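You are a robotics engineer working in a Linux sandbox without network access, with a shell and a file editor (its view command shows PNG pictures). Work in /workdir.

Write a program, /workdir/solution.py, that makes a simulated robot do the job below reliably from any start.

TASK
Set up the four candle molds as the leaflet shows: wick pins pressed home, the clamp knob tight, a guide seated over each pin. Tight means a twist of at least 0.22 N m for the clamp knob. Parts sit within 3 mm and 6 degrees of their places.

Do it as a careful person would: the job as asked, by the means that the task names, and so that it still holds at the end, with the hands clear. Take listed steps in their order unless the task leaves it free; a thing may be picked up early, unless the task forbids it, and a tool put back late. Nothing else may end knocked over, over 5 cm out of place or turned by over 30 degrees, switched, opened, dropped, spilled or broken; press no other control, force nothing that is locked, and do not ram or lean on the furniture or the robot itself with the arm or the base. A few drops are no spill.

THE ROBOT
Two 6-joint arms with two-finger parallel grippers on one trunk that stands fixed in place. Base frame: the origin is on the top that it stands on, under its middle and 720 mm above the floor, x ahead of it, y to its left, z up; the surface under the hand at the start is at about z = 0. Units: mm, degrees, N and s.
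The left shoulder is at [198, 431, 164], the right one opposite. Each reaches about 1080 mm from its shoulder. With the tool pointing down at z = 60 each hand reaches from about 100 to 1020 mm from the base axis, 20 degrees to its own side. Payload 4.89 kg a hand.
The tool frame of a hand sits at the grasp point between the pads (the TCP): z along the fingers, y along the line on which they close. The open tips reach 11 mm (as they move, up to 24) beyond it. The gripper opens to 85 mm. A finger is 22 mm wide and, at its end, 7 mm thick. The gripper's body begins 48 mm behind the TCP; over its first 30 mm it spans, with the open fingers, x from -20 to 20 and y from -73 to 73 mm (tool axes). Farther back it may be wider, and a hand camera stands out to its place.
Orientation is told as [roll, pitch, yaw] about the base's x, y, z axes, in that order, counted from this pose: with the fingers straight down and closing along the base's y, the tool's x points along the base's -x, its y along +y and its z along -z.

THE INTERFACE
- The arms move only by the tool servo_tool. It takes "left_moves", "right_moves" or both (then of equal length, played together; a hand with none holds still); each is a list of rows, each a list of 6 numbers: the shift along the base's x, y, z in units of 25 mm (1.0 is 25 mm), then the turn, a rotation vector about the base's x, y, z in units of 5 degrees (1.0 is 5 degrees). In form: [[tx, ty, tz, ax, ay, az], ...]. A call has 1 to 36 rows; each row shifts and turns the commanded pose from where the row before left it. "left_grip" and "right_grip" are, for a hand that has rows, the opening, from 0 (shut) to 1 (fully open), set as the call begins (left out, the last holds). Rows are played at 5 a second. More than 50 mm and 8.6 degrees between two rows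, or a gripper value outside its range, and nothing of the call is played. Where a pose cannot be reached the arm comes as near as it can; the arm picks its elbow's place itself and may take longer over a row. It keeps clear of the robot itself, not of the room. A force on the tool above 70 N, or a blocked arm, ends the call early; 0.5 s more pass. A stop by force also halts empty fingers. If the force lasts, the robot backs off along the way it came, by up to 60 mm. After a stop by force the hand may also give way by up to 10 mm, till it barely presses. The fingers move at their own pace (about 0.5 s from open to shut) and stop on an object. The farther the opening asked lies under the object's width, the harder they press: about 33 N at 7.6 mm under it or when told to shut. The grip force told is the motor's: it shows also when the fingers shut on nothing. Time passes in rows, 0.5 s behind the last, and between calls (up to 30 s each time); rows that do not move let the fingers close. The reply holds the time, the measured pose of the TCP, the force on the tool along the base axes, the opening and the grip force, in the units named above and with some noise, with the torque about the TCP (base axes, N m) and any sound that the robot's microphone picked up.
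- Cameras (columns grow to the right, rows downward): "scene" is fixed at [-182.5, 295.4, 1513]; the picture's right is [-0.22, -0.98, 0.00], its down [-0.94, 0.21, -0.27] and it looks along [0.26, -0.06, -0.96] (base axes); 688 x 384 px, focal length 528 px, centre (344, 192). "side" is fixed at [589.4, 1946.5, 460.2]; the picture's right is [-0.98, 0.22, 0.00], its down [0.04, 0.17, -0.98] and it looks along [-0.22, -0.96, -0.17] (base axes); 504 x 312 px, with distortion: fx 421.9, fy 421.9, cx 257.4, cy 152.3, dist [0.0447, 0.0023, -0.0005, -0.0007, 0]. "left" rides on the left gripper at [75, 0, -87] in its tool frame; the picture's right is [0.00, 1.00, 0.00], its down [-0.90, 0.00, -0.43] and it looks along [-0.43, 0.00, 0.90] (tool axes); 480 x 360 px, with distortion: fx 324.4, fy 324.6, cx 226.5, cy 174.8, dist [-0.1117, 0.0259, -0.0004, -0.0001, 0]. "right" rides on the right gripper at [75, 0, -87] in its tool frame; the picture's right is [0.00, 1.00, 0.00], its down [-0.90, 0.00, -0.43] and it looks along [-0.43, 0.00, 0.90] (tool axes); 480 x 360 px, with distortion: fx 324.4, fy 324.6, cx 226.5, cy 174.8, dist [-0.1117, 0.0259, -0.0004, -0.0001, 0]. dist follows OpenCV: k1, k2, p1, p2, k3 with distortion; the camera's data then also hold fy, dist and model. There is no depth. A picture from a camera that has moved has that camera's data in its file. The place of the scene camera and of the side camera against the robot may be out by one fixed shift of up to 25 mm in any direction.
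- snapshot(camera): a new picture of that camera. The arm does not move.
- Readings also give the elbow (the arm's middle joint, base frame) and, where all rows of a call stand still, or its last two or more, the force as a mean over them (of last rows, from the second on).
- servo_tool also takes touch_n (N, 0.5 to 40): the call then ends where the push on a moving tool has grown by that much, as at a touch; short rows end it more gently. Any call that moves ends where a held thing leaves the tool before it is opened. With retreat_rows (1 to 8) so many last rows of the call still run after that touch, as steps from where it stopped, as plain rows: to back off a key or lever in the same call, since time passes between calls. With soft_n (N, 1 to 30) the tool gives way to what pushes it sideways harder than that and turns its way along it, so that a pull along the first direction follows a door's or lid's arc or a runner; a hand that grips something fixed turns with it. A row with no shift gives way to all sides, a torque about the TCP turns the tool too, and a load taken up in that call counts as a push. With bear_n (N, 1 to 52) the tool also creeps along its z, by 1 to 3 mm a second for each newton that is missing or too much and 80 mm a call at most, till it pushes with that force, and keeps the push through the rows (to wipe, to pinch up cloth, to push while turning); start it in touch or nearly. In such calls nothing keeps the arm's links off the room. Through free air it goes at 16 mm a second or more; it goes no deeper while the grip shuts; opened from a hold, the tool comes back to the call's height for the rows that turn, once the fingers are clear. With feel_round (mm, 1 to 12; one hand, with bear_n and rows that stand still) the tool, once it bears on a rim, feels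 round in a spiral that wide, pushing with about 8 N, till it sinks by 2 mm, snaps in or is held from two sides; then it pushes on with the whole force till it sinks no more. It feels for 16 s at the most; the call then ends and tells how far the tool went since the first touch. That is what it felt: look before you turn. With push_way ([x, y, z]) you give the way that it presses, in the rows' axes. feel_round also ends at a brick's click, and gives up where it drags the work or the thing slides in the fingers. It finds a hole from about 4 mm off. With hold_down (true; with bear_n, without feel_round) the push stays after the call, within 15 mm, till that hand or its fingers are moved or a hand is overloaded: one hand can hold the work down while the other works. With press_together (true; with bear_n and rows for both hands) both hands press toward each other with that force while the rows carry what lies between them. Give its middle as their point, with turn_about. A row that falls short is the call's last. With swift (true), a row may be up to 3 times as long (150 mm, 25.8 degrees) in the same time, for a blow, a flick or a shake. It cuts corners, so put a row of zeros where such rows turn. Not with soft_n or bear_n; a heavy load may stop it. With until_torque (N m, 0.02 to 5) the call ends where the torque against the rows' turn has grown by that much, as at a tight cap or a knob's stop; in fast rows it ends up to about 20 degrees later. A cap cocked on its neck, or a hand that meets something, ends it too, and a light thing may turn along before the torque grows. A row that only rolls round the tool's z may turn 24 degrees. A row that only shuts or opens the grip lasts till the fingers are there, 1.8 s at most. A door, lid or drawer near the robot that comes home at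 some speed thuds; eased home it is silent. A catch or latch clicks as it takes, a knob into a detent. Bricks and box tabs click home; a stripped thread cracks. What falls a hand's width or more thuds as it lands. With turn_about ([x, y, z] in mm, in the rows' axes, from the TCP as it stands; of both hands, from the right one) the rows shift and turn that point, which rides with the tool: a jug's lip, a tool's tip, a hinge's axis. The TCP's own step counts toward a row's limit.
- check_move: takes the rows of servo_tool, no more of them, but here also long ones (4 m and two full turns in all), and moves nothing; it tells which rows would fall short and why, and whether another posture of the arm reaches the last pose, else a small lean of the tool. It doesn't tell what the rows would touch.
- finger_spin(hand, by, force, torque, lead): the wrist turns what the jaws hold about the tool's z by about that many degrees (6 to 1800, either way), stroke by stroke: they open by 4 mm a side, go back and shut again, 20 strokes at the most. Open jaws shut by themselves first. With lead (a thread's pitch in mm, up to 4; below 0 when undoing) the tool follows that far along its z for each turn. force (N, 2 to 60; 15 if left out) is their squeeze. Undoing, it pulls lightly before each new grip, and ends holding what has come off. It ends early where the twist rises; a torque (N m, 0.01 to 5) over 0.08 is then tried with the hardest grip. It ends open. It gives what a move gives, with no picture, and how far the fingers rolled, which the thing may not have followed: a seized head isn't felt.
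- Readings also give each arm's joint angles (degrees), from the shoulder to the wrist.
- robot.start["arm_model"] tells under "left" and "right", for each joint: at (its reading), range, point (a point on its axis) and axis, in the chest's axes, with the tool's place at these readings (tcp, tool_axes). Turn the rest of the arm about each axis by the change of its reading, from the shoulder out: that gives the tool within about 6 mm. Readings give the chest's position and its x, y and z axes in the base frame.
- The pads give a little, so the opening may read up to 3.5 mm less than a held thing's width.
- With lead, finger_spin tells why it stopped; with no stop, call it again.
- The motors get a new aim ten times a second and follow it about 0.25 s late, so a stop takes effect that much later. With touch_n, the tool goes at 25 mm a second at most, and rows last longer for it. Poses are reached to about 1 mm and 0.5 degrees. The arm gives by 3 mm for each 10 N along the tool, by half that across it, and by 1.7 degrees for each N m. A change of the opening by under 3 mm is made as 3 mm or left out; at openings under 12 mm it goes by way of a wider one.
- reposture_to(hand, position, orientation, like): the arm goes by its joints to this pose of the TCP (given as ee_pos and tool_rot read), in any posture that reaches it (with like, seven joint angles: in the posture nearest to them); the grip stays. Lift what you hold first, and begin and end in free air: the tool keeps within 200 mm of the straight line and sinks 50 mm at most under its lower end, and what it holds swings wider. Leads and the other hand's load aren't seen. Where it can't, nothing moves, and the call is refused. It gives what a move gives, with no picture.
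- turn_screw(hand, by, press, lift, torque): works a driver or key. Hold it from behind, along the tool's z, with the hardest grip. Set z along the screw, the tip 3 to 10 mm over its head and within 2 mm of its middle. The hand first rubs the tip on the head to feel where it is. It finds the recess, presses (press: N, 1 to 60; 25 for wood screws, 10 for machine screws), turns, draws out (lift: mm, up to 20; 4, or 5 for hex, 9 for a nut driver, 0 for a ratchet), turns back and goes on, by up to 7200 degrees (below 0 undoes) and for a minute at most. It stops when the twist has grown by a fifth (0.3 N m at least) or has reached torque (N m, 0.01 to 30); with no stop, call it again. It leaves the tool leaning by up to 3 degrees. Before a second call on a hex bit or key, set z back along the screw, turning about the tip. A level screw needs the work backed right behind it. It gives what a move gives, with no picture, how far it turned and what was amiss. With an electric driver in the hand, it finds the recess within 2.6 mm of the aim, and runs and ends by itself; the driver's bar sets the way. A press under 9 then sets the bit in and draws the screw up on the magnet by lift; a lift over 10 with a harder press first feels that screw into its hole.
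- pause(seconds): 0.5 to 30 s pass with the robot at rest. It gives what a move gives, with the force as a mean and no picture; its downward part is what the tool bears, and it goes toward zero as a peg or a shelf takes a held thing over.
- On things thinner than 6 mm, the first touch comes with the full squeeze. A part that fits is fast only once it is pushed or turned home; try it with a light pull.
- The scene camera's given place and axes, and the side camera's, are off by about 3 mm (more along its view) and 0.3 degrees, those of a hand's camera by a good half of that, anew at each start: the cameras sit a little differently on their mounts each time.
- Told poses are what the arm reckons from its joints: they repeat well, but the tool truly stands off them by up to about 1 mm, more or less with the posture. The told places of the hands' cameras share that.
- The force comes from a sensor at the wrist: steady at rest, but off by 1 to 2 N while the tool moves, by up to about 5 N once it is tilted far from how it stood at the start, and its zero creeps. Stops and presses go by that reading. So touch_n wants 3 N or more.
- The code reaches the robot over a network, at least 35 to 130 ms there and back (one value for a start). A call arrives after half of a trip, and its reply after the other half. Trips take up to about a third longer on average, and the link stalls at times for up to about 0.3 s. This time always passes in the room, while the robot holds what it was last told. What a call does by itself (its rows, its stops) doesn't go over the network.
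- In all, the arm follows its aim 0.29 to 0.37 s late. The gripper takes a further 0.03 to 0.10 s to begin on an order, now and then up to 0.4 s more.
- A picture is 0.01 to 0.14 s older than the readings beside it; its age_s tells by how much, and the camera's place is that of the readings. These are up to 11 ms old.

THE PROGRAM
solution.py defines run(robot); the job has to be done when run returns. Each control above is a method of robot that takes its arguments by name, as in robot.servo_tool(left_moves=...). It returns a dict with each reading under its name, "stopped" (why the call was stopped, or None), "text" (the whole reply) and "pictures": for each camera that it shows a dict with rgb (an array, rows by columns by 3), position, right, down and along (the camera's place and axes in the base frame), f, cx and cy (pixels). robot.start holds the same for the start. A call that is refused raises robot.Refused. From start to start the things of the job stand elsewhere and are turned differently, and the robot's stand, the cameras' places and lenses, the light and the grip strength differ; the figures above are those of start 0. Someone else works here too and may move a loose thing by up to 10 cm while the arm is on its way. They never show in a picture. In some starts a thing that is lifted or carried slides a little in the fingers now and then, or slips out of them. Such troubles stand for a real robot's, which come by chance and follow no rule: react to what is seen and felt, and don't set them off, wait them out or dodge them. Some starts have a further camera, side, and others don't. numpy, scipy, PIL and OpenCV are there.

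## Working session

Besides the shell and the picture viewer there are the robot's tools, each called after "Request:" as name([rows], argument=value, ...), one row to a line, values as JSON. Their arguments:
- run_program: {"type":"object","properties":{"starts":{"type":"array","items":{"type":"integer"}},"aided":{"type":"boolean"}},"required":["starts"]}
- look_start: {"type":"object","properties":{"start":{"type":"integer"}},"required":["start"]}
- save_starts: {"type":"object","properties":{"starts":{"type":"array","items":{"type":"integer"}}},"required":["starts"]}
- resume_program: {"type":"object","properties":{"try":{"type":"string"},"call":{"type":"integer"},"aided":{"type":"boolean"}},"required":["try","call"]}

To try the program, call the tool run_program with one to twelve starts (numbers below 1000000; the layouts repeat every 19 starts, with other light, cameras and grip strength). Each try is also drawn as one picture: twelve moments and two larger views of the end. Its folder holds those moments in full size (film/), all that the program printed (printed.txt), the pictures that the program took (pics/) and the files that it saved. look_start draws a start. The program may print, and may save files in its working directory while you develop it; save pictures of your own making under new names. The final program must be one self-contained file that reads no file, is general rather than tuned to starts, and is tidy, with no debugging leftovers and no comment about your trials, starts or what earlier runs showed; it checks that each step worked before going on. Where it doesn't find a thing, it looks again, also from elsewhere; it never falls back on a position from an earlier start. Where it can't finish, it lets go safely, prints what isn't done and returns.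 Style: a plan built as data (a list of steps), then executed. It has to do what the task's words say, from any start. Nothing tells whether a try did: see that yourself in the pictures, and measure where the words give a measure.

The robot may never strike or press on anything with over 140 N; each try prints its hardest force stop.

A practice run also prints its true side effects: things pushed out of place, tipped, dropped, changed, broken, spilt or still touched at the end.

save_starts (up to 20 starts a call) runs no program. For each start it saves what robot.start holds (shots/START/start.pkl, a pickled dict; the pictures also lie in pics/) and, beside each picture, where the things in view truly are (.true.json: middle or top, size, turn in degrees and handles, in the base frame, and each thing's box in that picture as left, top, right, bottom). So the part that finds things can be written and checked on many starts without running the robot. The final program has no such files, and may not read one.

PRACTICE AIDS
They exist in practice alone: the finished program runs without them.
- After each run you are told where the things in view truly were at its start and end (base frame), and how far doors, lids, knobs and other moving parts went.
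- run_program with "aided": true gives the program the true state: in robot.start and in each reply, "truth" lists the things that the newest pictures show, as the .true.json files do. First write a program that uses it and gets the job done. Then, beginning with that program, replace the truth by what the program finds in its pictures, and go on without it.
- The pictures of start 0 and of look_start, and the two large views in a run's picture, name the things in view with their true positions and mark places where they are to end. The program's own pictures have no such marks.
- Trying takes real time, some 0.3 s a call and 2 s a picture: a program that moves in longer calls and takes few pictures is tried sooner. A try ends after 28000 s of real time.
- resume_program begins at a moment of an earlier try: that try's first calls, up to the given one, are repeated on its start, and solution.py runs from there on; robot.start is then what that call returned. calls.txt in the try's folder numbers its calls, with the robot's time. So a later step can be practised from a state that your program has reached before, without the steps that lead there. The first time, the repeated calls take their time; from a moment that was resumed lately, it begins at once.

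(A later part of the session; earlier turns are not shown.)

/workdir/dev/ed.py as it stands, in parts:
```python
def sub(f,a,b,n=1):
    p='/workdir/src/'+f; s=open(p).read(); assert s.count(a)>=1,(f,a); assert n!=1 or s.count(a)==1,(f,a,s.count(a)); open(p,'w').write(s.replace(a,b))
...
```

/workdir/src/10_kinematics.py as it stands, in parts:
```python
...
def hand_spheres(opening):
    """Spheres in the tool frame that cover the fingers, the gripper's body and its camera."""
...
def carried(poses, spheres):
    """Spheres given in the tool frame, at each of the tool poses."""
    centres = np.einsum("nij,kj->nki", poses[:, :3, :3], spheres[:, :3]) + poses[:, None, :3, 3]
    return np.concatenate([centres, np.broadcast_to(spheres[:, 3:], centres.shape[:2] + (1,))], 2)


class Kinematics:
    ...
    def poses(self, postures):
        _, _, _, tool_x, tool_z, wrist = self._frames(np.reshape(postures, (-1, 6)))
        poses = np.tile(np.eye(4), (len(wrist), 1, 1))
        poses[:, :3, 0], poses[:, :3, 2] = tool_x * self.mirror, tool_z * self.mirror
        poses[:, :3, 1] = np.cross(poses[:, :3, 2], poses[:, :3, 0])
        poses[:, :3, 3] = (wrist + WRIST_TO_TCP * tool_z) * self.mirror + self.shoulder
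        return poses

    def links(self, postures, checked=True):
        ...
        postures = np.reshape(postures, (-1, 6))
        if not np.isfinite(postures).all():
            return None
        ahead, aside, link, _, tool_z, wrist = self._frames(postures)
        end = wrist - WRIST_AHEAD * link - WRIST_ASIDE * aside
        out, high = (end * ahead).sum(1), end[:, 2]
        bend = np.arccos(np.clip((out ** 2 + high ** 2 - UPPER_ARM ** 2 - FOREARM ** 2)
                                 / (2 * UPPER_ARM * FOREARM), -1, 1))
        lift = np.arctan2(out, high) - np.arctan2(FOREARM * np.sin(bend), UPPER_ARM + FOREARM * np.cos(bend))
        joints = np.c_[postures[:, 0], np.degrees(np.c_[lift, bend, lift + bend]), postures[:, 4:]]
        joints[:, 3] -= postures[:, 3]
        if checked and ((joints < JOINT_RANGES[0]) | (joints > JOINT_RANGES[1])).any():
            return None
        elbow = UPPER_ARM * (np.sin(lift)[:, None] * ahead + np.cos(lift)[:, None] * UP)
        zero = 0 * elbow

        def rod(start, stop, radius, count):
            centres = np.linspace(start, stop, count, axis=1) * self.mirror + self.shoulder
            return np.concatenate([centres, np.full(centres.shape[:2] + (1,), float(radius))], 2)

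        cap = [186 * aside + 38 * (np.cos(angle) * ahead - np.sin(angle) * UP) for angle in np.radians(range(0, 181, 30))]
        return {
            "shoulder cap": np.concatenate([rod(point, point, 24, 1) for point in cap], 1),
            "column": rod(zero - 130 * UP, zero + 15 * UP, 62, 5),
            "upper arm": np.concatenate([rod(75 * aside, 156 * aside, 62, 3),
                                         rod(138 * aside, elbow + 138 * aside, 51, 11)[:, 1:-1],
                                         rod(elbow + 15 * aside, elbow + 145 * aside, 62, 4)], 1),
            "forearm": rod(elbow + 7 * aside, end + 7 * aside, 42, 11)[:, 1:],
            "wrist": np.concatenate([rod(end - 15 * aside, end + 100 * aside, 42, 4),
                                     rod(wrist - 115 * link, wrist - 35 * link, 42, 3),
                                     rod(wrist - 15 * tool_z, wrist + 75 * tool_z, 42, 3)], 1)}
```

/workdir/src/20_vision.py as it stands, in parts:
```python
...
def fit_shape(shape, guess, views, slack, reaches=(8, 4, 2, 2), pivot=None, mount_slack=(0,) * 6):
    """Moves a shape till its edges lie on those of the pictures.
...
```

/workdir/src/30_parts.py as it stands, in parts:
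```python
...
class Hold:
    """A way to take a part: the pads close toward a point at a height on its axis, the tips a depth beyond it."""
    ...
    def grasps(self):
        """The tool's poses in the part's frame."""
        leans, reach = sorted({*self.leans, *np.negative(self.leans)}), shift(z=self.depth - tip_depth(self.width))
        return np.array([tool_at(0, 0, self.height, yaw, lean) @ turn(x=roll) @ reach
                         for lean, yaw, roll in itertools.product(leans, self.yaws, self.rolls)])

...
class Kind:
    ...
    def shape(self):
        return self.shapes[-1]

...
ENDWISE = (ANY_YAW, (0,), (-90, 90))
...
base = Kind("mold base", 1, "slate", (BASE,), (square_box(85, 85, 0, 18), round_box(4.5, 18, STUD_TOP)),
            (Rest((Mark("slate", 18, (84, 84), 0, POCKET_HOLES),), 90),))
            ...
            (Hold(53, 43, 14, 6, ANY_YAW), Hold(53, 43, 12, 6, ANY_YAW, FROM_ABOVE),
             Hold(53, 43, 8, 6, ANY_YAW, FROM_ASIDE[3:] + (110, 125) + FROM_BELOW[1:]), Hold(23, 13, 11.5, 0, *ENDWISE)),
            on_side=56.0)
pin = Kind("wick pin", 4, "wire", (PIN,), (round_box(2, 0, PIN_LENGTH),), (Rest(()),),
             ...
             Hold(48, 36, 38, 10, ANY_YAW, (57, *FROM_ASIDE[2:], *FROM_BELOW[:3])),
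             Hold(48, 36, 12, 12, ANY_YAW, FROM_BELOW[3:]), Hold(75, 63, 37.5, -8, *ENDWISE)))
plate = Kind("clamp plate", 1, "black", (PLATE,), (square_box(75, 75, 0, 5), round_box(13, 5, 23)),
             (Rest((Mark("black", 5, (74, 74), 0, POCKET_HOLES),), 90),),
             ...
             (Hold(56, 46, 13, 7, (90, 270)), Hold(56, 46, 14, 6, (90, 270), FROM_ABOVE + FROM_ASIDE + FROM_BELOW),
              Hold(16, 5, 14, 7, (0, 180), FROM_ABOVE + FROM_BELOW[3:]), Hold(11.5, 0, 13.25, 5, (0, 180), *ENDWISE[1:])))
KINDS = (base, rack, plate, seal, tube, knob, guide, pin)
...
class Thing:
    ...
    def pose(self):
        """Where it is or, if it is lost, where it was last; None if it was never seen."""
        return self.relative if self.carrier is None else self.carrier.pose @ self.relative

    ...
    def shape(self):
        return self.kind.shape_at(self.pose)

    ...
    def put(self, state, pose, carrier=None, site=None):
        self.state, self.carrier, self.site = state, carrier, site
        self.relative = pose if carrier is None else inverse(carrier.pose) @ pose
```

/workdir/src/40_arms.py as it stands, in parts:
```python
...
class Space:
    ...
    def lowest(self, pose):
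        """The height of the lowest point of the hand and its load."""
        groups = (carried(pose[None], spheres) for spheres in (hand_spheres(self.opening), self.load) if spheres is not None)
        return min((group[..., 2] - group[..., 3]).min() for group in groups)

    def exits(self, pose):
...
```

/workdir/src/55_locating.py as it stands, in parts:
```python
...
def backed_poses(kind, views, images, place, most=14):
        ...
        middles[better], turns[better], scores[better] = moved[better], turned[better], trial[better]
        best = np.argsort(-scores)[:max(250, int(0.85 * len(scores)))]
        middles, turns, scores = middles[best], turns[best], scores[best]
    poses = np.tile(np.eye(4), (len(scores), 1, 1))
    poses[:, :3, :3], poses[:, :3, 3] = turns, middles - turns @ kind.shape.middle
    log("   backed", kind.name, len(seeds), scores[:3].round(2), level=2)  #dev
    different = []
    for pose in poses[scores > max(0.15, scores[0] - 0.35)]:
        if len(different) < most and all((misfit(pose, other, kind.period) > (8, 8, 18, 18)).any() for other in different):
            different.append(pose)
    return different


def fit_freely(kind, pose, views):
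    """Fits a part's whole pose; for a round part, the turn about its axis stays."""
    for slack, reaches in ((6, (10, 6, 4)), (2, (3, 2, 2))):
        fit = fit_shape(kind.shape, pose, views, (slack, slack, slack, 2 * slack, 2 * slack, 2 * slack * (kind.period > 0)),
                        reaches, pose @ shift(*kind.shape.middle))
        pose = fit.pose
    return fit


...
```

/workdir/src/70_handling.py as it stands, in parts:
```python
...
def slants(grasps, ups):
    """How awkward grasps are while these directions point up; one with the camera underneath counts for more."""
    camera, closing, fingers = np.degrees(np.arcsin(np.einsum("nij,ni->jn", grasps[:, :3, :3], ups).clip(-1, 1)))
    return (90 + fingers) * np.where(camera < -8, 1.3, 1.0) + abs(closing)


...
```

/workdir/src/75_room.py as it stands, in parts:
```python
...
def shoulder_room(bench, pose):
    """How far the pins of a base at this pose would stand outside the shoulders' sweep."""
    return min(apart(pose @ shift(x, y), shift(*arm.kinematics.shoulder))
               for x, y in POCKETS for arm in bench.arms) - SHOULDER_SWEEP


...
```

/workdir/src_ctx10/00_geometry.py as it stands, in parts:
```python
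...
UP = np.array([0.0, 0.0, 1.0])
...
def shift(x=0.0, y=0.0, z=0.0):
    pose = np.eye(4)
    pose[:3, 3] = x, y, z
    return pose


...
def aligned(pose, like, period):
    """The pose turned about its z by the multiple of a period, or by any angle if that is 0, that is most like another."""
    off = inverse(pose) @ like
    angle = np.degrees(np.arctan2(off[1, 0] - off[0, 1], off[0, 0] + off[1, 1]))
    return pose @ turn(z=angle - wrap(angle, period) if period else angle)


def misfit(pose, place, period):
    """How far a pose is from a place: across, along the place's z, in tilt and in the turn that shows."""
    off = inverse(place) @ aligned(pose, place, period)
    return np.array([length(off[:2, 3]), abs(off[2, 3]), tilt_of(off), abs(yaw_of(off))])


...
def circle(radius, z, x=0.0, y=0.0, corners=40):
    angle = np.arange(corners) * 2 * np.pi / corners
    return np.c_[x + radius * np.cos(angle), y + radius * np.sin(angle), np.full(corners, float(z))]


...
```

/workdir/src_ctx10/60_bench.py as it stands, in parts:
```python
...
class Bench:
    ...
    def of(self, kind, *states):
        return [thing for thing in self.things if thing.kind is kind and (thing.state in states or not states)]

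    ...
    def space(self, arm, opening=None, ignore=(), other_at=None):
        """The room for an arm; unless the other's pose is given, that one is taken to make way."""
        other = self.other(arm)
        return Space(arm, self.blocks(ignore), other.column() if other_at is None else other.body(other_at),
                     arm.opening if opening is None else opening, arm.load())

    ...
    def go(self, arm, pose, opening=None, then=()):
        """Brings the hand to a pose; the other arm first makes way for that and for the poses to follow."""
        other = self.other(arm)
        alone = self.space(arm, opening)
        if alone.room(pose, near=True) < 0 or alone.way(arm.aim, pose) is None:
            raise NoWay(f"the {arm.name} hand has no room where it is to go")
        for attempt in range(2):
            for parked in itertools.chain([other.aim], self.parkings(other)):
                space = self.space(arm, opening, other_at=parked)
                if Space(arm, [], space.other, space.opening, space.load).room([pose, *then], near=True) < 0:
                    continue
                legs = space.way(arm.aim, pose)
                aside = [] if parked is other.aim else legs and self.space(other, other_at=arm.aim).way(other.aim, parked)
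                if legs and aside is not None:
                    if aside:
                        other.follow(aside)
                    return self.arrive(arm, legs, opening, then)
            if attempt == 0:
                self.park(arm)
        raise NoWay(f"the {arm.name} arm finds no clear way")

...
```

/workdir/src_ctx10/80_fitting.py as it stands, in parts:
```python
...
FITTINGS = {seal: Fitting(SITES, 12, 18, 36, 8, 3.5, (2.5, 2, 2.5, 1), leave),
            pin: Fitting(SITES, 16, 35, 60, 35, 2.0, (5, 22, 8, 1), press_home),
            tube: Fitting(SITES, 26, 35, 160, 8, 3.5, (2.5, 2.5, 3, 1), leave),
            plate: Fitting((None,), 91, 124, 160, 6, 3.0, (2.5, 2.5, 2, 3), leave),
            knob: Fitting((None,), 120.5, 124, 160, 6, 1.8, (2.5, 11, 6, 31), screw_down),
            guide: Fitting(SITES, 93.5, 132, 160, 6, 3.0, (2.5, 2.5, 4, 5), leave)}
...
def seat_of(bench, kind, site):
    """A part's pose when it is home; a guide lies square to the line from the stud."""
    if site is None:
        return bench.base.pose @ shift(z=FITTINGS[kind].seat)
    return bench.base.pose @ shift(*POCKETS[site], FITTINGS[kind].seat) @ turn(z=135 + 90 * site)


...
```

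```bash
cd /workdir; cat src/70_handling.py
```

```text
# ---------------------------------------------------------------------------
# Choosing how to take a part and where to put it; taking it and putting it down.
# ---------------------------------------------------------------------------

TOUCH = 6.0                 # N
WIDE, NARROW = 24.0, 11.0   # by how much the open fingers exceed a part's width
MOST_SLANT = 73.0


def step_back(kind, hold, grip):
    """The move along the tool that brings the tips well clear of a part that sits so in the fingers."""
    return shift(z=apply(grip, kind.shape.corners)[:, 2].min() - tip_depth(hold.width) - 28)


@dataclass
class Choice:
    arm: Arm
    thing: Thing
    hold: Hold
    grasp: np.ndarray       # the tool's pose in the part's frame
    up: np.ndarray          # the part's own direction that is to point up when it is put down
    opening: float

    @property
    def pose(self):
        return self.thing.pose @ self.grasp

    @property
    def hover(self):
        return self.pose @ step_back(self.thing.kind, self.hold, inverse(self.grasp))

    def room(self, bench):
        """The room that the hand has to spare as it closes, and on its way in."""
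        closed = bench.space(self.arm, self.hold.width, [self.thing]).room(self.pose, near=True)
        if closed < 0:
            return closed
        way_in = along(straight(self.hover, self.pose), 15, 5)
        return bench.space(self.arm, self.opening, [self.thing]).room(way_in, near=True)


def slants(grasps, ups):
    """How awkward grasps are while these directions point up; one with the camera underneath counts for more."""
    camera, closing, fingers = np.degrees(np.arcsin(np.einsum("nij,ni->jn", grasps[:, :3, :3], ups).clip(-1, 1)))
    return (90 + fingers) * np.where(camera < -8, 1.3, 1.0) + abs(closing)


def raised(kind, hold, grasp, ups):
    """The grasp with the tips kept above the part's underside, whichever of these directions points up."""
    for up in ups:
        lack = (kind.shape.corners @ up).min() + 2 - (apply(grasp, hold.tips) @ up).min()
        way = up - grasp[:3, 1] * (up @ grasp[:3, 1])
        grasp = shift(*max(lack, 0.0) * way / (way @ up)) @ grasp
    return grasp


def grips(thing, holds, tilt):
    """Groups of (hold, grasp, up) by which a part can be taken as it lies and be put down at a tilt; those with
    the steepest tool first."""
    groups, now = collections.defaultdict(list), thing.pose[2, :3]
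    for index, hold in enumerate(holds):
        if hold.swivels and max(tilt, tilt_of(thing.pose)) > 25:
            continue
        backs = -hold.grasps[:, :3, 2]
        sides = backs * (1, 1, 0) / (length(backs[:, :2])[:, None] + 1e-9)
        ups = np.sin(np.radians(tilt)) * sides + np.cos(np.radians(tilt)) * UP
        ups = np.outer(np.sign(backs[:, 2]), UP) if thing.kind is pin and tilt == 0 else ups
        ups[length(ups) < 0.99] = np.nan
        if thing.kind is pin and tilt_of(thing.pose) > 60:      # too thin for any but level fingers
            ups[abs(hold.grasps[:, :3, 1] @ now) > 0.1] = np.nan
        worst = np.maximum(slants(hold.grasps, np.tile(now, (len(ups), 1))), slants(hold.grasps, ups))
        for slant, grasp, up in zip(*(values[worst < MOST_SLANT] for values in (worst, hold.grasps, ups))):
            groups[round(slant / 10), index].append((grasp, up))
    for (_, index), group in sorted(groups.items()):
        hold = holds[index]
        clear = [(raised(thing.kind, hold, grasp, (now, up)), grasp, up) for grasp, up in group]
        yield [(hold, new, up) for new, old, up in clear if length(place_of(new) - place_of(old)) < 12.5]


def choices(bench, arm, thing, holds, tilt):
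    """Ways for this arm to take a part with room for the hand, the best few of each group."""
    for group in grips(thing, holds, tilt):
        ranked = []
        for hold, grasp, up in group:
            for extra in () if bench.shuns(thing.pose @ grasp) else (WIDE, NARROW):
                choice = Choice(arm, thing, hold, grasp, up, min(FULL_OPENING, hold.width + extra))
                room = choice.room(bench)
                if room >= 0:
                    ranked.append((twist_cost(arm, choice.pose) - min(room, 12) - extra, choice))
                    break
        yield from (choice for _, choice in sorted(ranked, key=lambda entry: entry[0])[:3])


def seize(arm, choice):
    """Notes that the fingers hold the part, which they have brought to their middle."""
    thing = choice.thing
    arm.held, arm.hold, arm.grip, arm.snapped = thing, choice.hold, inverse(arm.pose) @ thing.pose, False
    arm.grip[1, 3] = inverse(choice.grasp)[1, 3]
    up = choice.up
    if thing.kind is pin and up[2] < 0:
        arm.grip, up = arm.grip @ END_OVER_END, UP
    if thing.kind is pin and choice.hold is not pin.holds[0]:
        up = -arm.grip[2, :3] * (1, 1, 0) / length(arm.grip[2, :2])
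    arm.attitude, arm.source = thing.kind.resting(up), arm.pose
    thing.put("held", thing.pose)


def lift(arm, choice):
    """Raises the part between the fingers out of whatever it sits in."""
    rise = 45 if choice.thing.carrier else 20
    seize(arm, choice)
    arm.follow([straight(arm.aim, shift(z=rise) @ arm.aim)])


def grasps(bench, thing, holds, most, tilt=0):
    """The ways to take a part that an arm can get to and away from, each with the bench and the arm as they would
    then be."""
    for arm in nearest_arms(bench, thing.middle):
        for choice in itertools.islice(choices(bench, arm, thing, holds, tilt), most):
            laden, hand, part = bench.imagined(arm, thing)
            try:
                laden.go(hand, choice.hover, choice.opening, [choice.pose])
            except NoWay:
                continue
            hand.play([choice.pose], choice.hold.width)
            lift(hand, replace(choice, thing=part))
            if laden.space(hand, other_at=laden.other(hand).aim).open_exits(hand.aim, 1):
                yield choice, laden, hand


def placing(bench, arm, seat, rise, period, facing=None, attitude=np.eye(4)):
    """A tool pose that puts the held part on a seat, turned by any multiple of a period, and that the arm can
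    come down to from rise above it; if possible, with the tool's yaw near facing. None if there is none."""
    ranked, tool = [], attitude @ inverse(arm.grip)
    for angle in range(0, 360, period or 15):
        if not period and facing is not None:
            angle += facing - yaw_of(seat @ tool @ TOOL_DOWN)
        pose = seat @ turn(z=angle) @ tool
        if np.isfinite(arm.kinematics.postures(pose)).all() and not bench.shuns(pose):
            aside = 0 if facing is None else abs(wrap(yaw_of(pose @ TOOL_DOWN) - facing))
            ranked.append((twist_cost(arm, pose) + aside / 8, pose))
    space = bench.space(arm, arm.hold.width + NARROW + 2)
    clear = (pose for _, pose in sorted(ranked, key=lambda entry: entry[0])
             if space.room(along(straight(shift(z=2) @ pose, shift(z=rise) @ pose), 15, 5), near=True) >= 0
             and can_leave(bench, arm, pose))
    return next((pose for pose in itertools.islice(clear, 3) if bench.can_go(arm, shift(z=rise) @ pose, [pose])), None)


def laying(bench, arm, spot):
    """A tool pose that puts the held part down on a spot of the table, or None."""
    return placing(bench, arm, spot, 25, 0, attitude=arm.attitude)


def can_leave(bench, arm, pose):
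    """Whether the hand could get away after letting go at a pose."""
    after, hand = bench.imagined(arm)
    hand.play([pose])
    thing = hand.held
    let_go(hand, "loose", pose @ hand.grip)
    return (after.space(hand, ignore=[thing]).passable(straight(shift(z=2) @ pose, hand.aim), near=True)
            and bool(after.space(hand).open_exits(hand.aim, 1)))


def free_spots(bench, thing):
    """Places on the table with room for a hand all round the part, those on its way to the base first."""
    blocks = bench.blocks([thing]) + MAST
    radius = length(thing.kind.spheres(np.eye(4))[:, :2]).max()
    spots = [shift(x, y) for x in range(150, 540, 15) for y in range(-480, 490, 15)]
    taken = [thing.pose, *bench.shunned]
    for spot in sorted(spots, key=lambda spot: apart(spot, thing.pose) + 0.5 * apart(spot, bench.base.pose)):
        if (min(apart(spot, shift(*arm.kinematics.shoulder)) for arm in bench.arms) > 290
                and apart(spot, bench.base.pose) > 165 + radius and min(apart(spot, other) for other in taken) > 70
                and gap_to_blocks(beads(place_of(spot), place_of(spot) + 100 * UP, radius, 5), blocks) > 32):
            taken.append(spot)
            yield spot


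def close_on(bench, choice):
    """Closes the fingers on a part, looking at it from above and again when they are round it."""
    arm, thing, hold = choice.arm, choice.thing, choice.hold
    seen = thing.carrier or thing
    log("take", thing.kind.name, arm.name, desc(choice.pose @ TOOL_DOWN), thing.kind.holds.index(hold), choice.opening, choice.up.round(1), arm.reply["clock"])  #dev
    bench.go(arm, choice.hover, choice.opening, [choice.pose])
    if not sight(bench, seen, bench.look(arm), 8.0):
        raise loss(seen)
    if apart(arm.aim, choice.hover) > 25 or choice.room(bench) < -1.5:
        raise Trouble(f"the {thing.kind.name} has to be taken another way")
    arm.settle(choice.hover)
    try:
        if arm.feel_to(choice.pose, TOUCH):
            raise bench.mishap(choice.pose, f"the fingers met something beside the {thing.kind.name}")
        arm.settle(choice.pose)
        if not sight(bench, seen, bench.look(arm), 2.5):
            raise loss(seen)
        arm.settle(choice.pose)
        if thing.kind is pin and tilt_of(thing.pose) > 60:
            arm.feel_to(shift(z=-6) @ arm.aim, 4.0, 1.0)
        arm.stay(3, hold.squeeze)
        log("  closed", arm.opening, arm.reply[arm.name + "_finger_force"], arm.force, desc(arm.pose @ TOOL_DOWN))  #dev
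        if not max(hold.squeeze + 1.0, hold.width - 8.0) < arm.opening < hold.width + 2.5:
            raise loss(thing)
    except Trouble:
        arm.stay(3, choice.opening)
        arm.follow([straight(arm.aim, choice.hover)])
        raise


def take(bench, choice):
    close_on(bench, choice)
    lift(choice.arm, choice)


def check_grip(arm, view):
    """Corrects, from a picture, how the part sits in the fingers: a little aside, or else slid down."""
    kind = arm.held.kind
    if kind is pin:
        return
    shape, pose = kind.shapes[0], arm.pose @ arm.grip
    if kind is seal:
        shape = shape.moved(inverse(arm.grip) @ np.diag([1, min(1, (arm.opening + 1.5) / 54), 1, 1]) @ arm.grip)
    pads = arm.pose @ shift(z=tip_depth(arm.opening) - arm.hold.depth)
    twist = 2.0 * (kind.period > 0)
    firm = fit_shape(shape, pose, [view], (2, 1, 0, 0, 0, twist), (4, 2, 2), pads)
    slid = [fit_shape(shape, shift(z=-drop) @ pose, [view], (0.3, 1, 5, 0, 0, twist), (10, 6, 3, 2, 2),
                      shift(z=-drop) @ pads) for drop in (0, 7, 14, 21)]
    fit = max([firm, *slid], key=lambda fit: fit.match + 0.2 * (fit is firm))
    log("  in hand" if fit is firm else "  in hand SLID", desc(inverse(pads) @ fit.pose @ inverse(pose) @ pads), round(firm.match, 2), [round(fit.match, 2) for fit in slid], arm.opening)  #dev
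    if fit.good(0.42):
        arm.grip = inverse(arm.pose) @ fit.pose


def let_go(arm, state, pose, carrier=None, site=None):
    """Opens the fingers and draws the hand back."""
    thing, arm.held = arm.held, None
    thing.put(state, pose, carrier, site)
    arm.stay(3, arm.hold.width + NARROW + 2)
    arm.follow([straight(arm.aim, arm.aim @ step_back(thing.kind, arm.hold, arm.grip))])


def set_aside(bench, arm, spots=()):
    """Puts the held part on one of these spots, or else on any free one, or else back where it was.

    Unless it then stands on the table, it has to be found again.
    """
    spots = itertools.chain(spots, itertools.islice(free_spots(bench, arm.held), 15))
    goal = next((goal for goal in (laying(bench, arm, spot) for spot in spots) if goal is not None), None)
    if goal is None:
        goal = arm.source
        bench.shunned.append(goal)
    log("set aside", desc(goal @ arm.grip), desc(goal @ TOOL_DOWN))  #dev
    bench.go(arm, shift(z=25) @ goal, then=[goal])
    arm.feel_to(shift(z=-5) @ goal, 4.0, 2.0)
    pose = arm.pose @ arm.grip
    log("  put at", desc(pose))  #dev
    if tilt_of(pose) < 5 and abs(pose[2, 3]) < 4 and arm.held.kind is not pin:
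        let_go(arm, "loose", shift(*place_of(pose)[:2]) @ turn(z=yaw_of(pose)))
    else:
        let_go(arm, "lost", pose)


def removal(bench, thing, helps=lambda after, moved: True, righting=True):
    """A way to take a part and a spot to put it on, such that the bench would then be one that helps.

    Righting, a part on its side is stood up, and one that is upside down is laid on its side.
    """
    tilt = (0, thing.kind.on_side, 180)[max(0, round(tilt_of(thing.pose) / 90) - righting)]
    spots, refusals = list(itertools.islice(free_spots(bench, thing), 12)), collections.Counter()
    for choice, laden, hand in grasps(bench, thing, thing.kind.holds, 12, tilt):
        for index, spot in enumerate(spots):
            goal = laying(laden, hand, spot) if refusals[hand.name, index] < 3 else None
            refusals[hand.name, index] += 1
            if goal is not None:
                after, moved = bench.imagined(thing)
                moved.put("loose", settled(thing.kind, goal @ hand.grip))
                if helps(after, moved):
                    return choice, spot
                refusals.update({(arm.name, index): 3 for arm in bench.arms})
    return None


def carry_out(bench, choice, spot=None):
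    """Takes a part and, if a spot is given, puts it there."""
    take(bench, choice)
    if spot is not None:
        set_aside(bench, choice.arm, [spot])


@dataclass
class Errand:
    """Getting a part of a kind to a seat, to which it comes down from rise above.

    Each of its plans gives the first move toward that, as a choice and a spot, or None.
    """
    kind: Kind
    seat: np.ndarray
    rise: float
    facing: float = None

    def parts(self, bench):
        return sorted(bench.of(self.kind, "loose"), key=lambda thing: length((thing.middle - place_of(self.seat))[:2]))

    def goal(self, bench, arm):
        """The tool's pose on the seat, if this hand holds a part in such a way that it can get there."""
        if arm.held and arm.held.kind is self.kind and (arm.hold is self.kind.holds[0] or self.kind is pin):
            return placing(bench, arm, self.seat, self.rise, self.kind.period, self.facing)
        return None

    def direct(self, bench, things=None):
        """Takes a part such that it can go straight to the seat; only a pin may be held at a slant for that."""
        things = things or self.parts(bench)
        options = [(thing, self.kind.holds[:1], 3) for thing in things if tilt_of(thing.pose) < 3]
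        options += [(thing, self.kind.holds[1:], 12) for thing in things if self.kind is pin]
        for option in sorted(options, key=lambda option: option[0].carrier is not None):
            for choice, laden, hand in grasps(bench, *option):
                if self.goal(laden, hand) is not None:
                    return choice, None
        return None

    def relayed(self, bench, things=None):
        """Stands a part where it can be taken directly, or lays one that is upside down on its side."""
        def helps(after, moved):
            return tilt_of(moved.pose) > 45 or self.direct(after, [moved])

        things = [] if self.kind is pin else things or self.parts(bench)
        return next(filter(None, (removal(bench, thing, helps) for thing in things)), None)

    def shifted(self, bench):
        """Moves a fallen part, as it lies, to where one of those two will do."""
        def helps(after, moved):
            return self.direct(after, [moved]) or self.relayed(after, [moved])

        fallen = [thing for thing in self.parts(bench) if tilt_of(thing.pose) > 45]
        return next(filter(None, (removal(bench, thing, helps, righting=False) for thing in fallen)), None)

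    def next_move(self, bench):
        return self.direct(bench) or self.relayed(bench) or self.shifted(bench)

    def cleared(self, bench):
        """Moves one of the other things that are in the way."""
        def nearness(other):
            return min([apart(other.pose, self.seat) - 80]
                       + [length(other.middle - thing.middle) for thing in self.parts(bench)])

        others = sorted((thing for thing in bench.standing() if is_portable(thing) and thing.kind is not self.kind),
                        key=nearness)[:6]
        if not self.next_move(bench.without(*others)):
            return None
        for other in others[::-1]:
            fewer = [thing for thing in others if thing is not other]
            if fewer and self.next_move(bench.without(*fewer)):
                others = fewer
        moves = (removal(bench, other, lambda after, _: len(others) > 1 or self.next_move(after), righting=False)
                 for other in others)
        return next(filter(None, moves), None)


def is_portable(thing):
    return thing.state == "loose" and thing.carrier is None and bool(thing.kind.holds)


def fetch(bench, errand):
    """Gets a part into a hand that can put it on the seat; returns that arm and the tool's pose there."""
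    for _ in range(8):
        for arm in bench.arms:
            goal = errand.goal(bench, arm)
            if goal is not None:
                return arm, goal
            if arm.held:
                set_aside(bench, arm)
        if not errand.parts(bench):
            search_again(bench)
        elif bench.lost():
            search(bench)
        move = errand.next_move(bench) or errand.cleared(bench)
        if move is None:
            break
        carry_out(bench, *move)
    raise Trouble(f"no {errand.kind.name} can be brought to its place")
```

```bash
cd /workdir; cat src/75_room.py src/80_fitting.py src/90_plan.py; cat dev/ed.py; grep -n "along" src/20_vision.py; grep -n "slants" -A14 src/65_search.py | head -50
```

```text
# ---------------------------------------------------------------------------
# Making room. A shoulder passes lower over the table than the pins will stand,
# so a base that lies under its sweep is first drawn out by one of its pockets.
# ---------------------------------------------------------------------------

SHOULDER_SWEEP = 233.0


def move_away(bench, thing, helps=lambda after, moved: True):
    move = None
    for righting in (thing.kind is not pin, False) if is_portable(thing) else ():
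        move = move or removal(bench, thing, helps, righting)
    if move is None:
        raise Trouble(f"the {thing.kind.name} can't be taken out of the way")
    carry_out(bench, *move)


def on_base(bench):
    """What has fallen on the base, but for pins, which go from there straight to their seats."""
    def reach(thing):
        return np.abs(apply(inverse(bench.base.pose) @ thing.pose, thing.kind.shape.corners)[:, :2]).max(1).min()

    return [thing for thing in bench.standing()
            if is_portable(thing) and thing.kind is not pin and has_base(bench) and reach(thing) < 78]


def is_base_clear(bench):
    return not on_base(bench)


def clear_base(bench):
    move_away(bench, max(on_base(bench), key=lambda thing: thing.middle[2]))


def shoulder_room(bench, pose):
    """How far the pins of a base at this pose would stand outside the shoulders' sweep."""
    return min(apart(pose @ shift(x, y), shift(*arm.kinematics.shoulder))
               for x, y in POCKETS for arm in bench.arms) - SHOULDER_SWEEP


def has_room(bench):
    return bench.base.pose is not None and (bool(bench.of(seal, "fitted")) or shoulder_room(bench, bench.base.pose) >= 0)


def in_the_way(bench, offset):
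    """The things that the base would meet if it slid by an offset."""
    spheres = np.vstack([base.spheres(shift(*share * offset) @ bench.base.pose) for share in (0.5, 1.0)])
    return [thing for thing in bench.standing()
            if thing is not bench.base and gap_to_blocks(spheres, thing.kind.blocks(thing.pose)) < 12]


def draw_base_out(bench):
    offsets = [next((offset for offset in np.outer(range(6, 130, 2), way)
                     if shoulder_room(bench, shift(*offset) @ bench.base.pose) > 7), None) for way in circle(1, 0, corners=24)]
    offset = min((offset for offset in offsets if offset is not None), key=lambda offset: length(offset) + sum(
        15 if is_portable(thing) else 200 for thing in in_the_way(bench, offset)))
    for thing in in_the_way(bench, offset):
        move_away(bench, thing, lambda after, moved: moved not in in_the_way(after, offset))
    site = max(range(len(POCKETS)), key=lambda site: bench.base.pose[:2, :2] @ POCKETS[site] @ offset[:2])
    slack = offset * 22 / length(offset)
    for arm, aside in itertools.product(nearest_arms(bench, bench.base.middle), (0, 20, -20, 40, -40)):
        hook = bench.base.pose @ tool_at(*POCKETS[site], 13.5 + tip_depth(0), 225 + 90 * site + aside)
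        end = shift(*offset + slack) @ hook
        if bench.space(arm, 0, [bench.base]).room(along(straight(hook, end), 10, 5), near=True) >= 0 \
                and bench.can_go(arm, shift(z=30) @ hook, [hook, end], 0):
            break
    else:
        raise Trouble("no hand can draw the mold base out")
    log("draw base", arm.name, offset)  #dev
    bench.go(arm, shift(z=30) @ hook, 0, [hook, end])
    met = arm.feel_to(hook, TOUCH)
    if not met:
        arm.play([*along(straight(hook, end), 3, 5)[1:], end, end, shift(*offset) @ hook])
        bench.base.put("loose", shift(*offset) @ bench.base.pose)
    arm.follow([straight(arm.aim, shift(z=130) @ arm.aim)])
    arm.stay(3, FULL_OPENING)
    if not sight(bench, bench.base, bench.look(arm), 10.0):
        raise loss(bench.base)
# ---------------------------------------------------------------------------
# Fitting the parts. Heights are those of a part's underside over the table.
# ---------------------------------------------------------------------------

KNOB_TORQUE, THREAD_PITCH = 0.4, 1.25   # N m, mm
KNOB_TRAVEL = 4.0                       # a tight knob has gone down the stud by more than this
HARDEST_PUSH = 40.0                     # N
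SITES = tuple(range(len(POCKETS)))


def leave(bench, arm, seat, site):
    """Lets go of a part on its seat, and checks in a picture that it has stayed there."""
    thing = arm.held
    let_go(arm, "fitted", seat, bench.base, site)
    if not sight(bench, thing, bench.look(arm), 3.0):
        raise loss(thing)


def press_home(bench, arm, seat, site):
    """Pushes a pin with the palm till it has snapped in; one that is held at a slant may only be left standing."""
    thing, by_palm = arm.held, arm.hold is pin.holds[0]
    if by_palm and not arm.snapped:
        arm.feel_to(shift(z=-25) @ arm.aim, HARDEST_PUSH, 1.5)
    log("  snapped", arm.snapped, desc(inverse(seat) @ arm.pose @ arm.grip))  #dev
    thing.fast = arm.snapped or by_palm and abs((arm.pose @ arm.grip - seat)[2, 3]) < 4
    let_go(arm, "fitted", seat, bench.base, site)
    if not thing.fast:
        thing.put("lost", seat)
        search(bench)


def screw_down(bench, arm, seat, site):
    """Turns the knob till it has twice withstood the torque, and checks that it has gone down the stud."""
    thing, arm.held, tight = arm.held, None, 0
    thing.put("fitted", seat_of(bench, knob, site) @ shift(z=-7), bench.base, site)
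    for _ in range(7):
        arm.note(bench.robot.finger_spin(hand=arm.name, by=1080, force=20, torque=KNOB_TORQUE, lead=THREAD_PITCH))
        arm.aim = arm.pose
        log("  spun", arm.reply["fingers rolled"], arm.reply["strokes"], round(arm.pose[2, 3], 1), arm.reply["stopped"], arm.reply["clock"])  #dev
        tight += "torque" in (arm.reply["stopped"] or "")
        if tight == 2:
            break
    arm.follow([straight(arm.aim, shift(z=65) @ arm.aim)])
    view = bench.look(arm)
    fits = [fit_shape(KNOB, thing.pose @ turn(z=yaw), [view], (0.1, 0.1, 5, 0, 0, 10)) for yaw in (0, 20, 40)]
    fit = max(fits, key=lambda fit: fit.match)
    log("  knob", desc(inverse(bench.base.pose) @ fit.pose), fit.match)  #dev
    if not fit.good(0.5):
        raise loss(thing)
    thing.put("fitted", fit.pose, bench.base, site)
    thing.fast = tight == 2 and fit.pose[2, 3] < FITTINGS[knob].seat - KNOB_TRAVEL


@dataclass(frozen=True)
class Fitting:
    sites: tuple
    seat: float         # where it is lowered to
    entry: float        # where it meets what it has to go into or over
    approach: float     # where it is brought in and looked at
    push: float         # N
    allowance: float    # how far above its seat it may come to a stop
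    leeway: tuple       # the misfit within which one that is found there counts as being on its seat
    finish: callable


FITTINGS = {seal: Fitting(SITES, 12, 18, 36, 8, 3.5, (2.5, 2, 2.5, 1), leave),
            pin: Fitting(SITES, 16, 35, 60, 35, 2.0, (5, 22, 8, 1), press_home),
            tube: Fitting(SITES, 26, 35, 160, 8, 3.5, (2.5, 2.5, 3, 1), leave),
            plate: Fitting((None,), 91, 124, 160, 6, 3.0, (2.5, 2.5, 2, 3), leave),
            knob: Fitting((None,), 120.5, 124, 160, 6, 1.8, (2.5, 11, 6, 31), screw_down),
            guide: Fitting(SITES, 93.5, 132, 160, 6, 3.0, (2.5, 2.5, 4, 5), leave)}
SLANTED_PIN_FITTING = replace(FITTINGS[pin], push=11, allowance=14)


def seat_of(bench, kind, site):
    """A part's pose when it is home; a guide lies square to the line from the stud."""
    if site is None:
        return bench.base.pose @ shift(z=FITTINGS[kind].seat)
    return bench.base.pose @ shift(*POCKETS[site], FITTINGS[kind].seat) @ turn(z=135 + 90 * site)


def lower(arm, seat):
    """Brings the held part down onto its seat, feeling for the way in where it catches; returns whether it did."""
    def above():
        return arm.pose[2, 3] - goal[2, 3]

    kind, goal = arm.held.kind, seat @ inverse(arm.grip)
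    fitting = FITTINGS[kind] if arm.hold is kind.holds[0] else SLANTED_PIN_FITTING
    over = shift(z=fitting.entry - fitting.seat + 4) @ goal
    if arm.pose[2, 3] > over[2, 3]:
        arm.settle(shift(z=above()) @ goal)
        if not arm.feel_to(over, TOUCH):
            arm.settle(over)
    for attempt in range(4):
        touched = arm.feel_to(shift(z=-above() - 14 - 0.35 * fitting.push) @ arm.aim, fitting.push, 1.5)
        log("  lowered", round(above(), 1), touched, (place_of(arm.pose) - place_of(goal))[:2].round(1), arm.force, arm.opening)  #dev
        if not touched:
            break
        if above() < fitting.allowance:
            return True
        if attempt == 1 and kind.period:
            arm.play([arm.aim @ turn(z=angle) for angle in (0, 1, 2, 1, 0, -1, -2, -1, 0, 0)], bear_n=5)
        else:
            arm.stay(10, bear_n=max(8, 1.3 * fitting.push), feel_round=4, push_way=[0, 0, -1])
        log("  felt", round(above(), 1), (place_of(arm.pose) - place_of(goal))[:2].round(1), arm.force, arm.reply["stopped"])  #dev
        arm.aim = arm.pose
        arm.settle(shift(z=1 + 0.3 * max(0.0, arm.force[2])) @ arm.pose)
    arm.follow([straight(arm.aim, shift(z=fitting.approach - fitting.seat - above()) @ arm.aim)])
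    return False


def bring_home(bench, arm, site):
    """Lowers the held part and finishes its fitting; one that does not go home is put down to be taken anew."""
    kind = arm.held.kind
    seat = aligned(seat_of(bench, kind, site), arm.pose @ arm.grip, kind.period)
    bench.reviewed = False
    if not lower(arm, seat):
        bench.doubts.append(place_of(seat))
        if kind is not pin:
            set_aside(bench, arm)
        raise Trouble(f"the {kind.name} does not go home")
    FITTINGS[kind].finish(bench, arm, seat, site)


def is_fitted(bench, kind, site):
    return bench.fitted(kind, site) is not None


def fit_part(bench, kind, site):
    """Fetches a part and puts it on its seat, with the camera on the outer side."""
    facing = None if site is None else yaw_of(bench.base.pose) + 225 + 90 * site
    errand = Errand(kind, seat_of(bench, kind, site), FITTINGS[kind].approach - FITTINGS[kind].seat, facing)
    arm, goal = fetch(bench, errand)
    bench.go(arm, shift(z=errand.rise) @ goal, then=[goal])
    view = bench.look(arm)
    check_grip(arm, view)
    if not sight(bench, bench.base, unladen(view), 4.0):
        raise loss(bench.base)
    bring_home(bench, arm, site)


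def is_fast(bench, kind, site):
    return is_fitted(bench, kind, site) and bench.fitted(kind, site).fast


def fasten(bench, kind, site):
    """Takes hold again of a pin or the knob that stands at its place but is not home, and finishes its fitting."""
    thing = bench.fitted(kind, site)
    if kind is pin:
        thing.put("fitted", shift(z=FITTINGS[pin].entry - FITTINGS[pin].seat) @ seat_of(bench, pin, site), bench.base, site)
    for choice, *_ in grasps(bench, thing, kind.holds[:1], 3):
        close_on(bench, choice)
        seize(choice.arm, choice)
        return bring_home(bench, choice.arm, site)
    raise Trouble(f"no hand can get at the {kind.name}")


def is_reviewed(bench):
    return bench.reviewed


def review(bench):
    """Looks at the finished molds from all round."""
    examine(bench, bench.base.middle)
    bench.reviewed = True
# ---------------------------------------------------------------------------
# The plan. The first step that is not done is always the one worked on, so
# whatever is lost or undone on the way is taken up again.
# ---------------------------------------------------------------------------

@dataclass(frozen=True)
class Step:
    title: str
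    is_done: callable
    action: callable
    arguments: tuple = ()
    tries: int = 6


def fitting_steps(kind, verb, fastening=None):
    """The steps for all parts of a kind: each is put in its place and, if need be, made fast."""
    for site in FITTINGS[kind].sites:
        name = f"the {kind.name}" if site is None else f"{kind.name} {site + 1}"
        yield Step(f"{verb} {name}", is_fitted, fit_part, (kind, site))
        if fastening:
            yield Step(f"{fastening} {name}", is_fast, fasten, (kind, site), tries=3)


PLAN = [
    Step("look over the table", is_surveyed, survey, tries=2),
    Step("find the mold base", has_base, search_again, tries=2),
    Step("check the right camera", is_calibrated, calibrate, (1,)),
    Step("check the left camera", is_calibrated, calibrate, (0,)),
    Step("find what is lost", all_found, search),
    Step("clear the mold base", is_base_clear, clear_base),
    Step("draw the mold base clear of the shoulders", has_room, draw_base_out, tries=3),
    *fitting_steps(seal, "seat"),
    *fitting_steps(pin, "insert", "press home"),
    *fitting_steps(tube, "stand"),
    *fitting_steps(plate, "lay on"),
    *fitting_steps(knob, "put on", "tighten"),
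    *fitting_steps(guide, "seat"),
    Step("look the molds over", is_reviewed, review, tries=2),
]


def open_steps(bench):
    return [step for step in PLAN if not step.is_done(bench, *step.arguments)]


def clear_hands(bench):
    """Puts down whatever is still held, and takes both hands away."""
    for arm in bench.arms:
        try:
            if arm.held:
                set_aside(bench, arm)
            bench.park(arm)
        except (Trouble, bench.robot.Refused) as trouble:
            print(f"The {arm.name} hand is not clear: {trouble}")


def run(robot):
    bench, failures = Bench(robot), collections.Counter()
    start_log(bench)  #dev
    while (steps := open_steps(bench)) and failures[steps[0]] < steps[0].tries:
        step = steps[0]
        log("==", step.title, clock(bench))  #dev
        try:
            step.action(bench, *step.arguments)
            if not step.is_done(bench, *step.arguments):
                raise Trouble("not done yet")
        except (Trouble, robot.Refused) as trouble:
            failures[step] += 1
            print(f"{step.title}: {trouble}")
    clear_hands(bench)
    print("Not done: " + "; ".join(step.title for step in steps) if steps else "The four molds are set up.")
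def sub(f,a,b,n=1):
    p='/workdir/src/'+f; s=open(p).read(); assert s.count(a)>=1,(f,a); assert n!=1 or s.count(a)==1,(f,a,s.count(a)); open(p,'w').write(s.replace(a,b))
def between(f,a,b,new):
    p='/workdir/src/'+f; s=open(p).read(); i=s.index(a); j=s.index(b,i) if b else len(s); open(p,'w').write(s[:i]+new+s[j:])
55:    left, _, right = np.linalg.svd(np.array([picture["right"], picture["down"], picture["along"]], float).T)
197:        """How far along the rays from the eye to the points the body begins; inf where they miss it."""
319:        along = view.pixels(apply(pose, points + 1e-3 * tangents[keep])) - pixels
320:        along /= length(along)[:, None] + 1e-12
321:        outward = np.c_[along[:, 1], -along[:, 0]]
324:        profile = sum(view.read(image, across + aside * along[:, None]) for aside in (-1, 0, 1)) / 3
343:    slack says how far it may shift along and turn about the axes of pivot (by default the base's axes at
```

```bash
cd /workdir/dev; cp -r ../src ../src_ctx11; sed -n 312,330p ../src/20_vision.py; sed -n 110,120p ../src/65_search.py; ./r <<'E'
from ed import *
sub('00_geometry.py','"""The pose turned about its z by the multiple of a period, or by any angle if that is 0, that is most like another."""','"""The pose turned about its z to be most like another: by a multiple of a period or, if that is 0, freely."""')
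sub('10_kinematics.py','''        cap = [186 * aside + 38 * (np.cos(angle) * ahead - np.sin(angle) * UP) for angle in np.radians(range(0, 181, 30))]
''','''        cap = [186 * aside + 38 * (np.cos(angle) * ahead - np.sin(angle) * UP)
               for angle in np.radians(range(0, 181, 30))]
''')
sub('10_kinematics.py','lift = np.arctan2(out, high)','slope = np.arctan2(out, high)')
sub('10_kinematics.py','np.c_[lift, bend, lift + bend]','np.c_[slope, bend, slope + bend]')
sub('10_kinematics.py','(np.sin(lift)[:, None] * ahead + np.cos(lift)[:, None] * UP)','(np.sin(slope)[:, None] * ahead + np.cos(slope)[:, None] * UP)')
sub('30_parts.py','''FROM_BELOW[1:]), Hold(23, 13, 11.5, 0, *ENDWISE)),
            on_side=56.0)''','''FROM_BELOW[1:]),
             Hold(23, 13, 11.5, 0, *ENDWISE)), on_side=56.0)''')
sub('30_parts.py','''FROM_BELOW[3:]), Hold(11.5, 0, 13.25, 5, (0, 180), *ENDWISE[1:])))''','''FROM_BELOW[3:]),
              Hold(11.5, 0, 13.25, 5, (0, 180), *ENDWISE[1:])))''')
sub('40_arms.py','''        groups = (carried(pose[None], spheres) for spheres in (hand_spheres(self.opening), self.load) if spheres is not None)
''','''        groups = (carried(pose[None], spheres)
                  for spheres in (hand_spheres(self.opening), self.load) if spheres is not None)
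''')
sub('55_locating.py','''        if len(different) < most and all((misfit(pose, other, kind.period) > (8, 8, 18, 18)).any() for other in different):
''','''        if len(different) < most and all((misfit(pose, other, kind.period) > (8, 8, 18, 18)).any()
                                         for other in different):
''')
sub('55_locating.py','''        fit = fit_shape(kind.shape, pose, views, (slack, slack, slack, 2 * slack, 2 * slack, 2 * slack * (kind.period > 0)),
                        reaches, pose @ shift(*kind.shape.middle))
''','''        freedom = slack * np.array([1, 1, 1, 2, 2, 2 * (kind.period > 0)])
        fit = fit_shape(kind.shape, pose, views, freedom, reaches, pose @ shift(*kind.shape.middle))
''')
sub('60_bench.py','''                aside = [] if parked is other.aim else legs and self.space(other, other_at=arm.aim).way(other.aim, parked)
''','''                aside = ([] if parked is other.aim
                         else legs and self.space(other, other_at=arm.aim).way(other.aim, parked))
''')
sub('70_handling.py','def slants(grasps, ups):','def slants(poses, ups):')
sub('70_handling.py','"nij,ni->jn", grasps[:, :3, :3]','"nij,ni->jn", poses[:, :3, :3]')
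sub('75_room.py','''    return bench.base.pose is not None and (bool(bench.of(seal, "fitted")) or shoulder_room(bench, bench.base.pose) >= 0)
''','''    pose = bench.base.pose
    return pose is not None and (bool(bench.of(seal, "fitted")) or shoulder_room(bench, pose) >= 0)
''')
sub('75_room.py','''bench.base.pose) > 7), None) for way in circle(1, 0, corners=24)]''','''bench.base.pose) > 7), None)
               for way in circle(1, 0, corners=24)]''')
sub('80_fitting.py','''        thing.put("fitted", shift(z=FITTINGS[pin].entry - FITTINGS[pin].seat) @ seat_of(bench, pin, site), bench.base, site)
''','''        standing = shift(z=FITTINGS[pin].entry - FITTINGS[pin].seat) @ seat_of(bench, pin, site)
        thing.put("fitted", standing, bench.base, site)
''')
E
sed -n 340,360p ../src/20_vision.py
```

```text
    steps = np.arange(-reach - 1.5, reach + 1.6, 0.5)
    for points, tangents, channel in shape.edges(pose, view):
        total += len(points)
        pixels, keep = view.pixels(apply(pose, points)), view.sees(apply(pose, points))
        if not keep.any():
            continue
        points, pixels = points[keep], pixels[keep]
        along = view.pixels(apply(pose, points + 1e-3 * tangents[keep])) - pixels
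        along /= length(along)[:, None] + 1e-12
        outward = np.c_[along[:, 1], -along[:, 0]]
        image = view.channel(channel)
        across = pixels[:, None] + steps[:, None] * outward[:, None]
        profile = sum(view.read(image, across + aside * along[:, None]) for aside in (-1, 0, 1)) / 3
        drop = profile[:, :-2] - profile[:, 2:]
        drop = (drop[:, :-2] + 2 * drop[:, 1:-1] + drop[:, 2:]) / 4
        drop = np.abs(drop) if channel in ("either", "shaded") else drop
        peaks = (drop[:, 1:-1] >= drop[:, :-2]) & (drop[:, 1:-1] >= drop[:, 2:])
        merit = peaks * drop[:, 1:-1] * np.exp(-0.5 * (steps[3:-3] / reach) ** 2)
        best, rows = merit.argmax(1) + 1, np.arange(len(points))
            bench.span = sorted((end, end - np.sign(end) * 2 * TABLE_HALF))
        leaflet, ends = leaflet_pose(bench.views)
        if ends == 2 or len(bench.views) >= FIRST_ROUND:
            bench.leaflet = leaflet
        if is_surveyed(bench):
            take_stock(bench)
        log("  looked", view.arm.name, len(bench.views), "lost:", [thing.kind.name for thing in bench.lost()] * is_surveyed(bench), bench.span, ends)  #dev
        if not bench.lost():
            return


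def fit_shape(shape, guess, views, slack, reaches=(8, 4, 2, 2), pivot=None, mount_slack=(0,) * 6):
    """Moves a shape till its edges lie on those of the pictures.

    slack says how far it may shift along and turn about the axes of pivot (by default the base's axes at
    the shape's origin); mount_slack the same for the camera on its mount.
    """
    pivot = shift(*place_of(guess)) if pivot is None else pivot
    relative = inverse(pivot) @ guess
    spread = np.array([*slack, *mount_slack, 0.3], float)
    free = np.nonzero(spread)[0]
    values = np.zeros(13)

    def state(values):
        return (pivot @ shift(*values[:3]) @ turn(*values[3:6]) @ relative,
                shift(*values[6:9]) @ turn(*values[9:12]))

    def misses(values, pairs):
        pose, mount = state(values)
        return np.concatenate([
            ((view.lens(apply(inverse(view.pose @ mount) @ pose, points)) - edges) * outward).sum(1) + values[12]
            for view, (points, edges, outward, _, _) in zip(views, pairs)])
```

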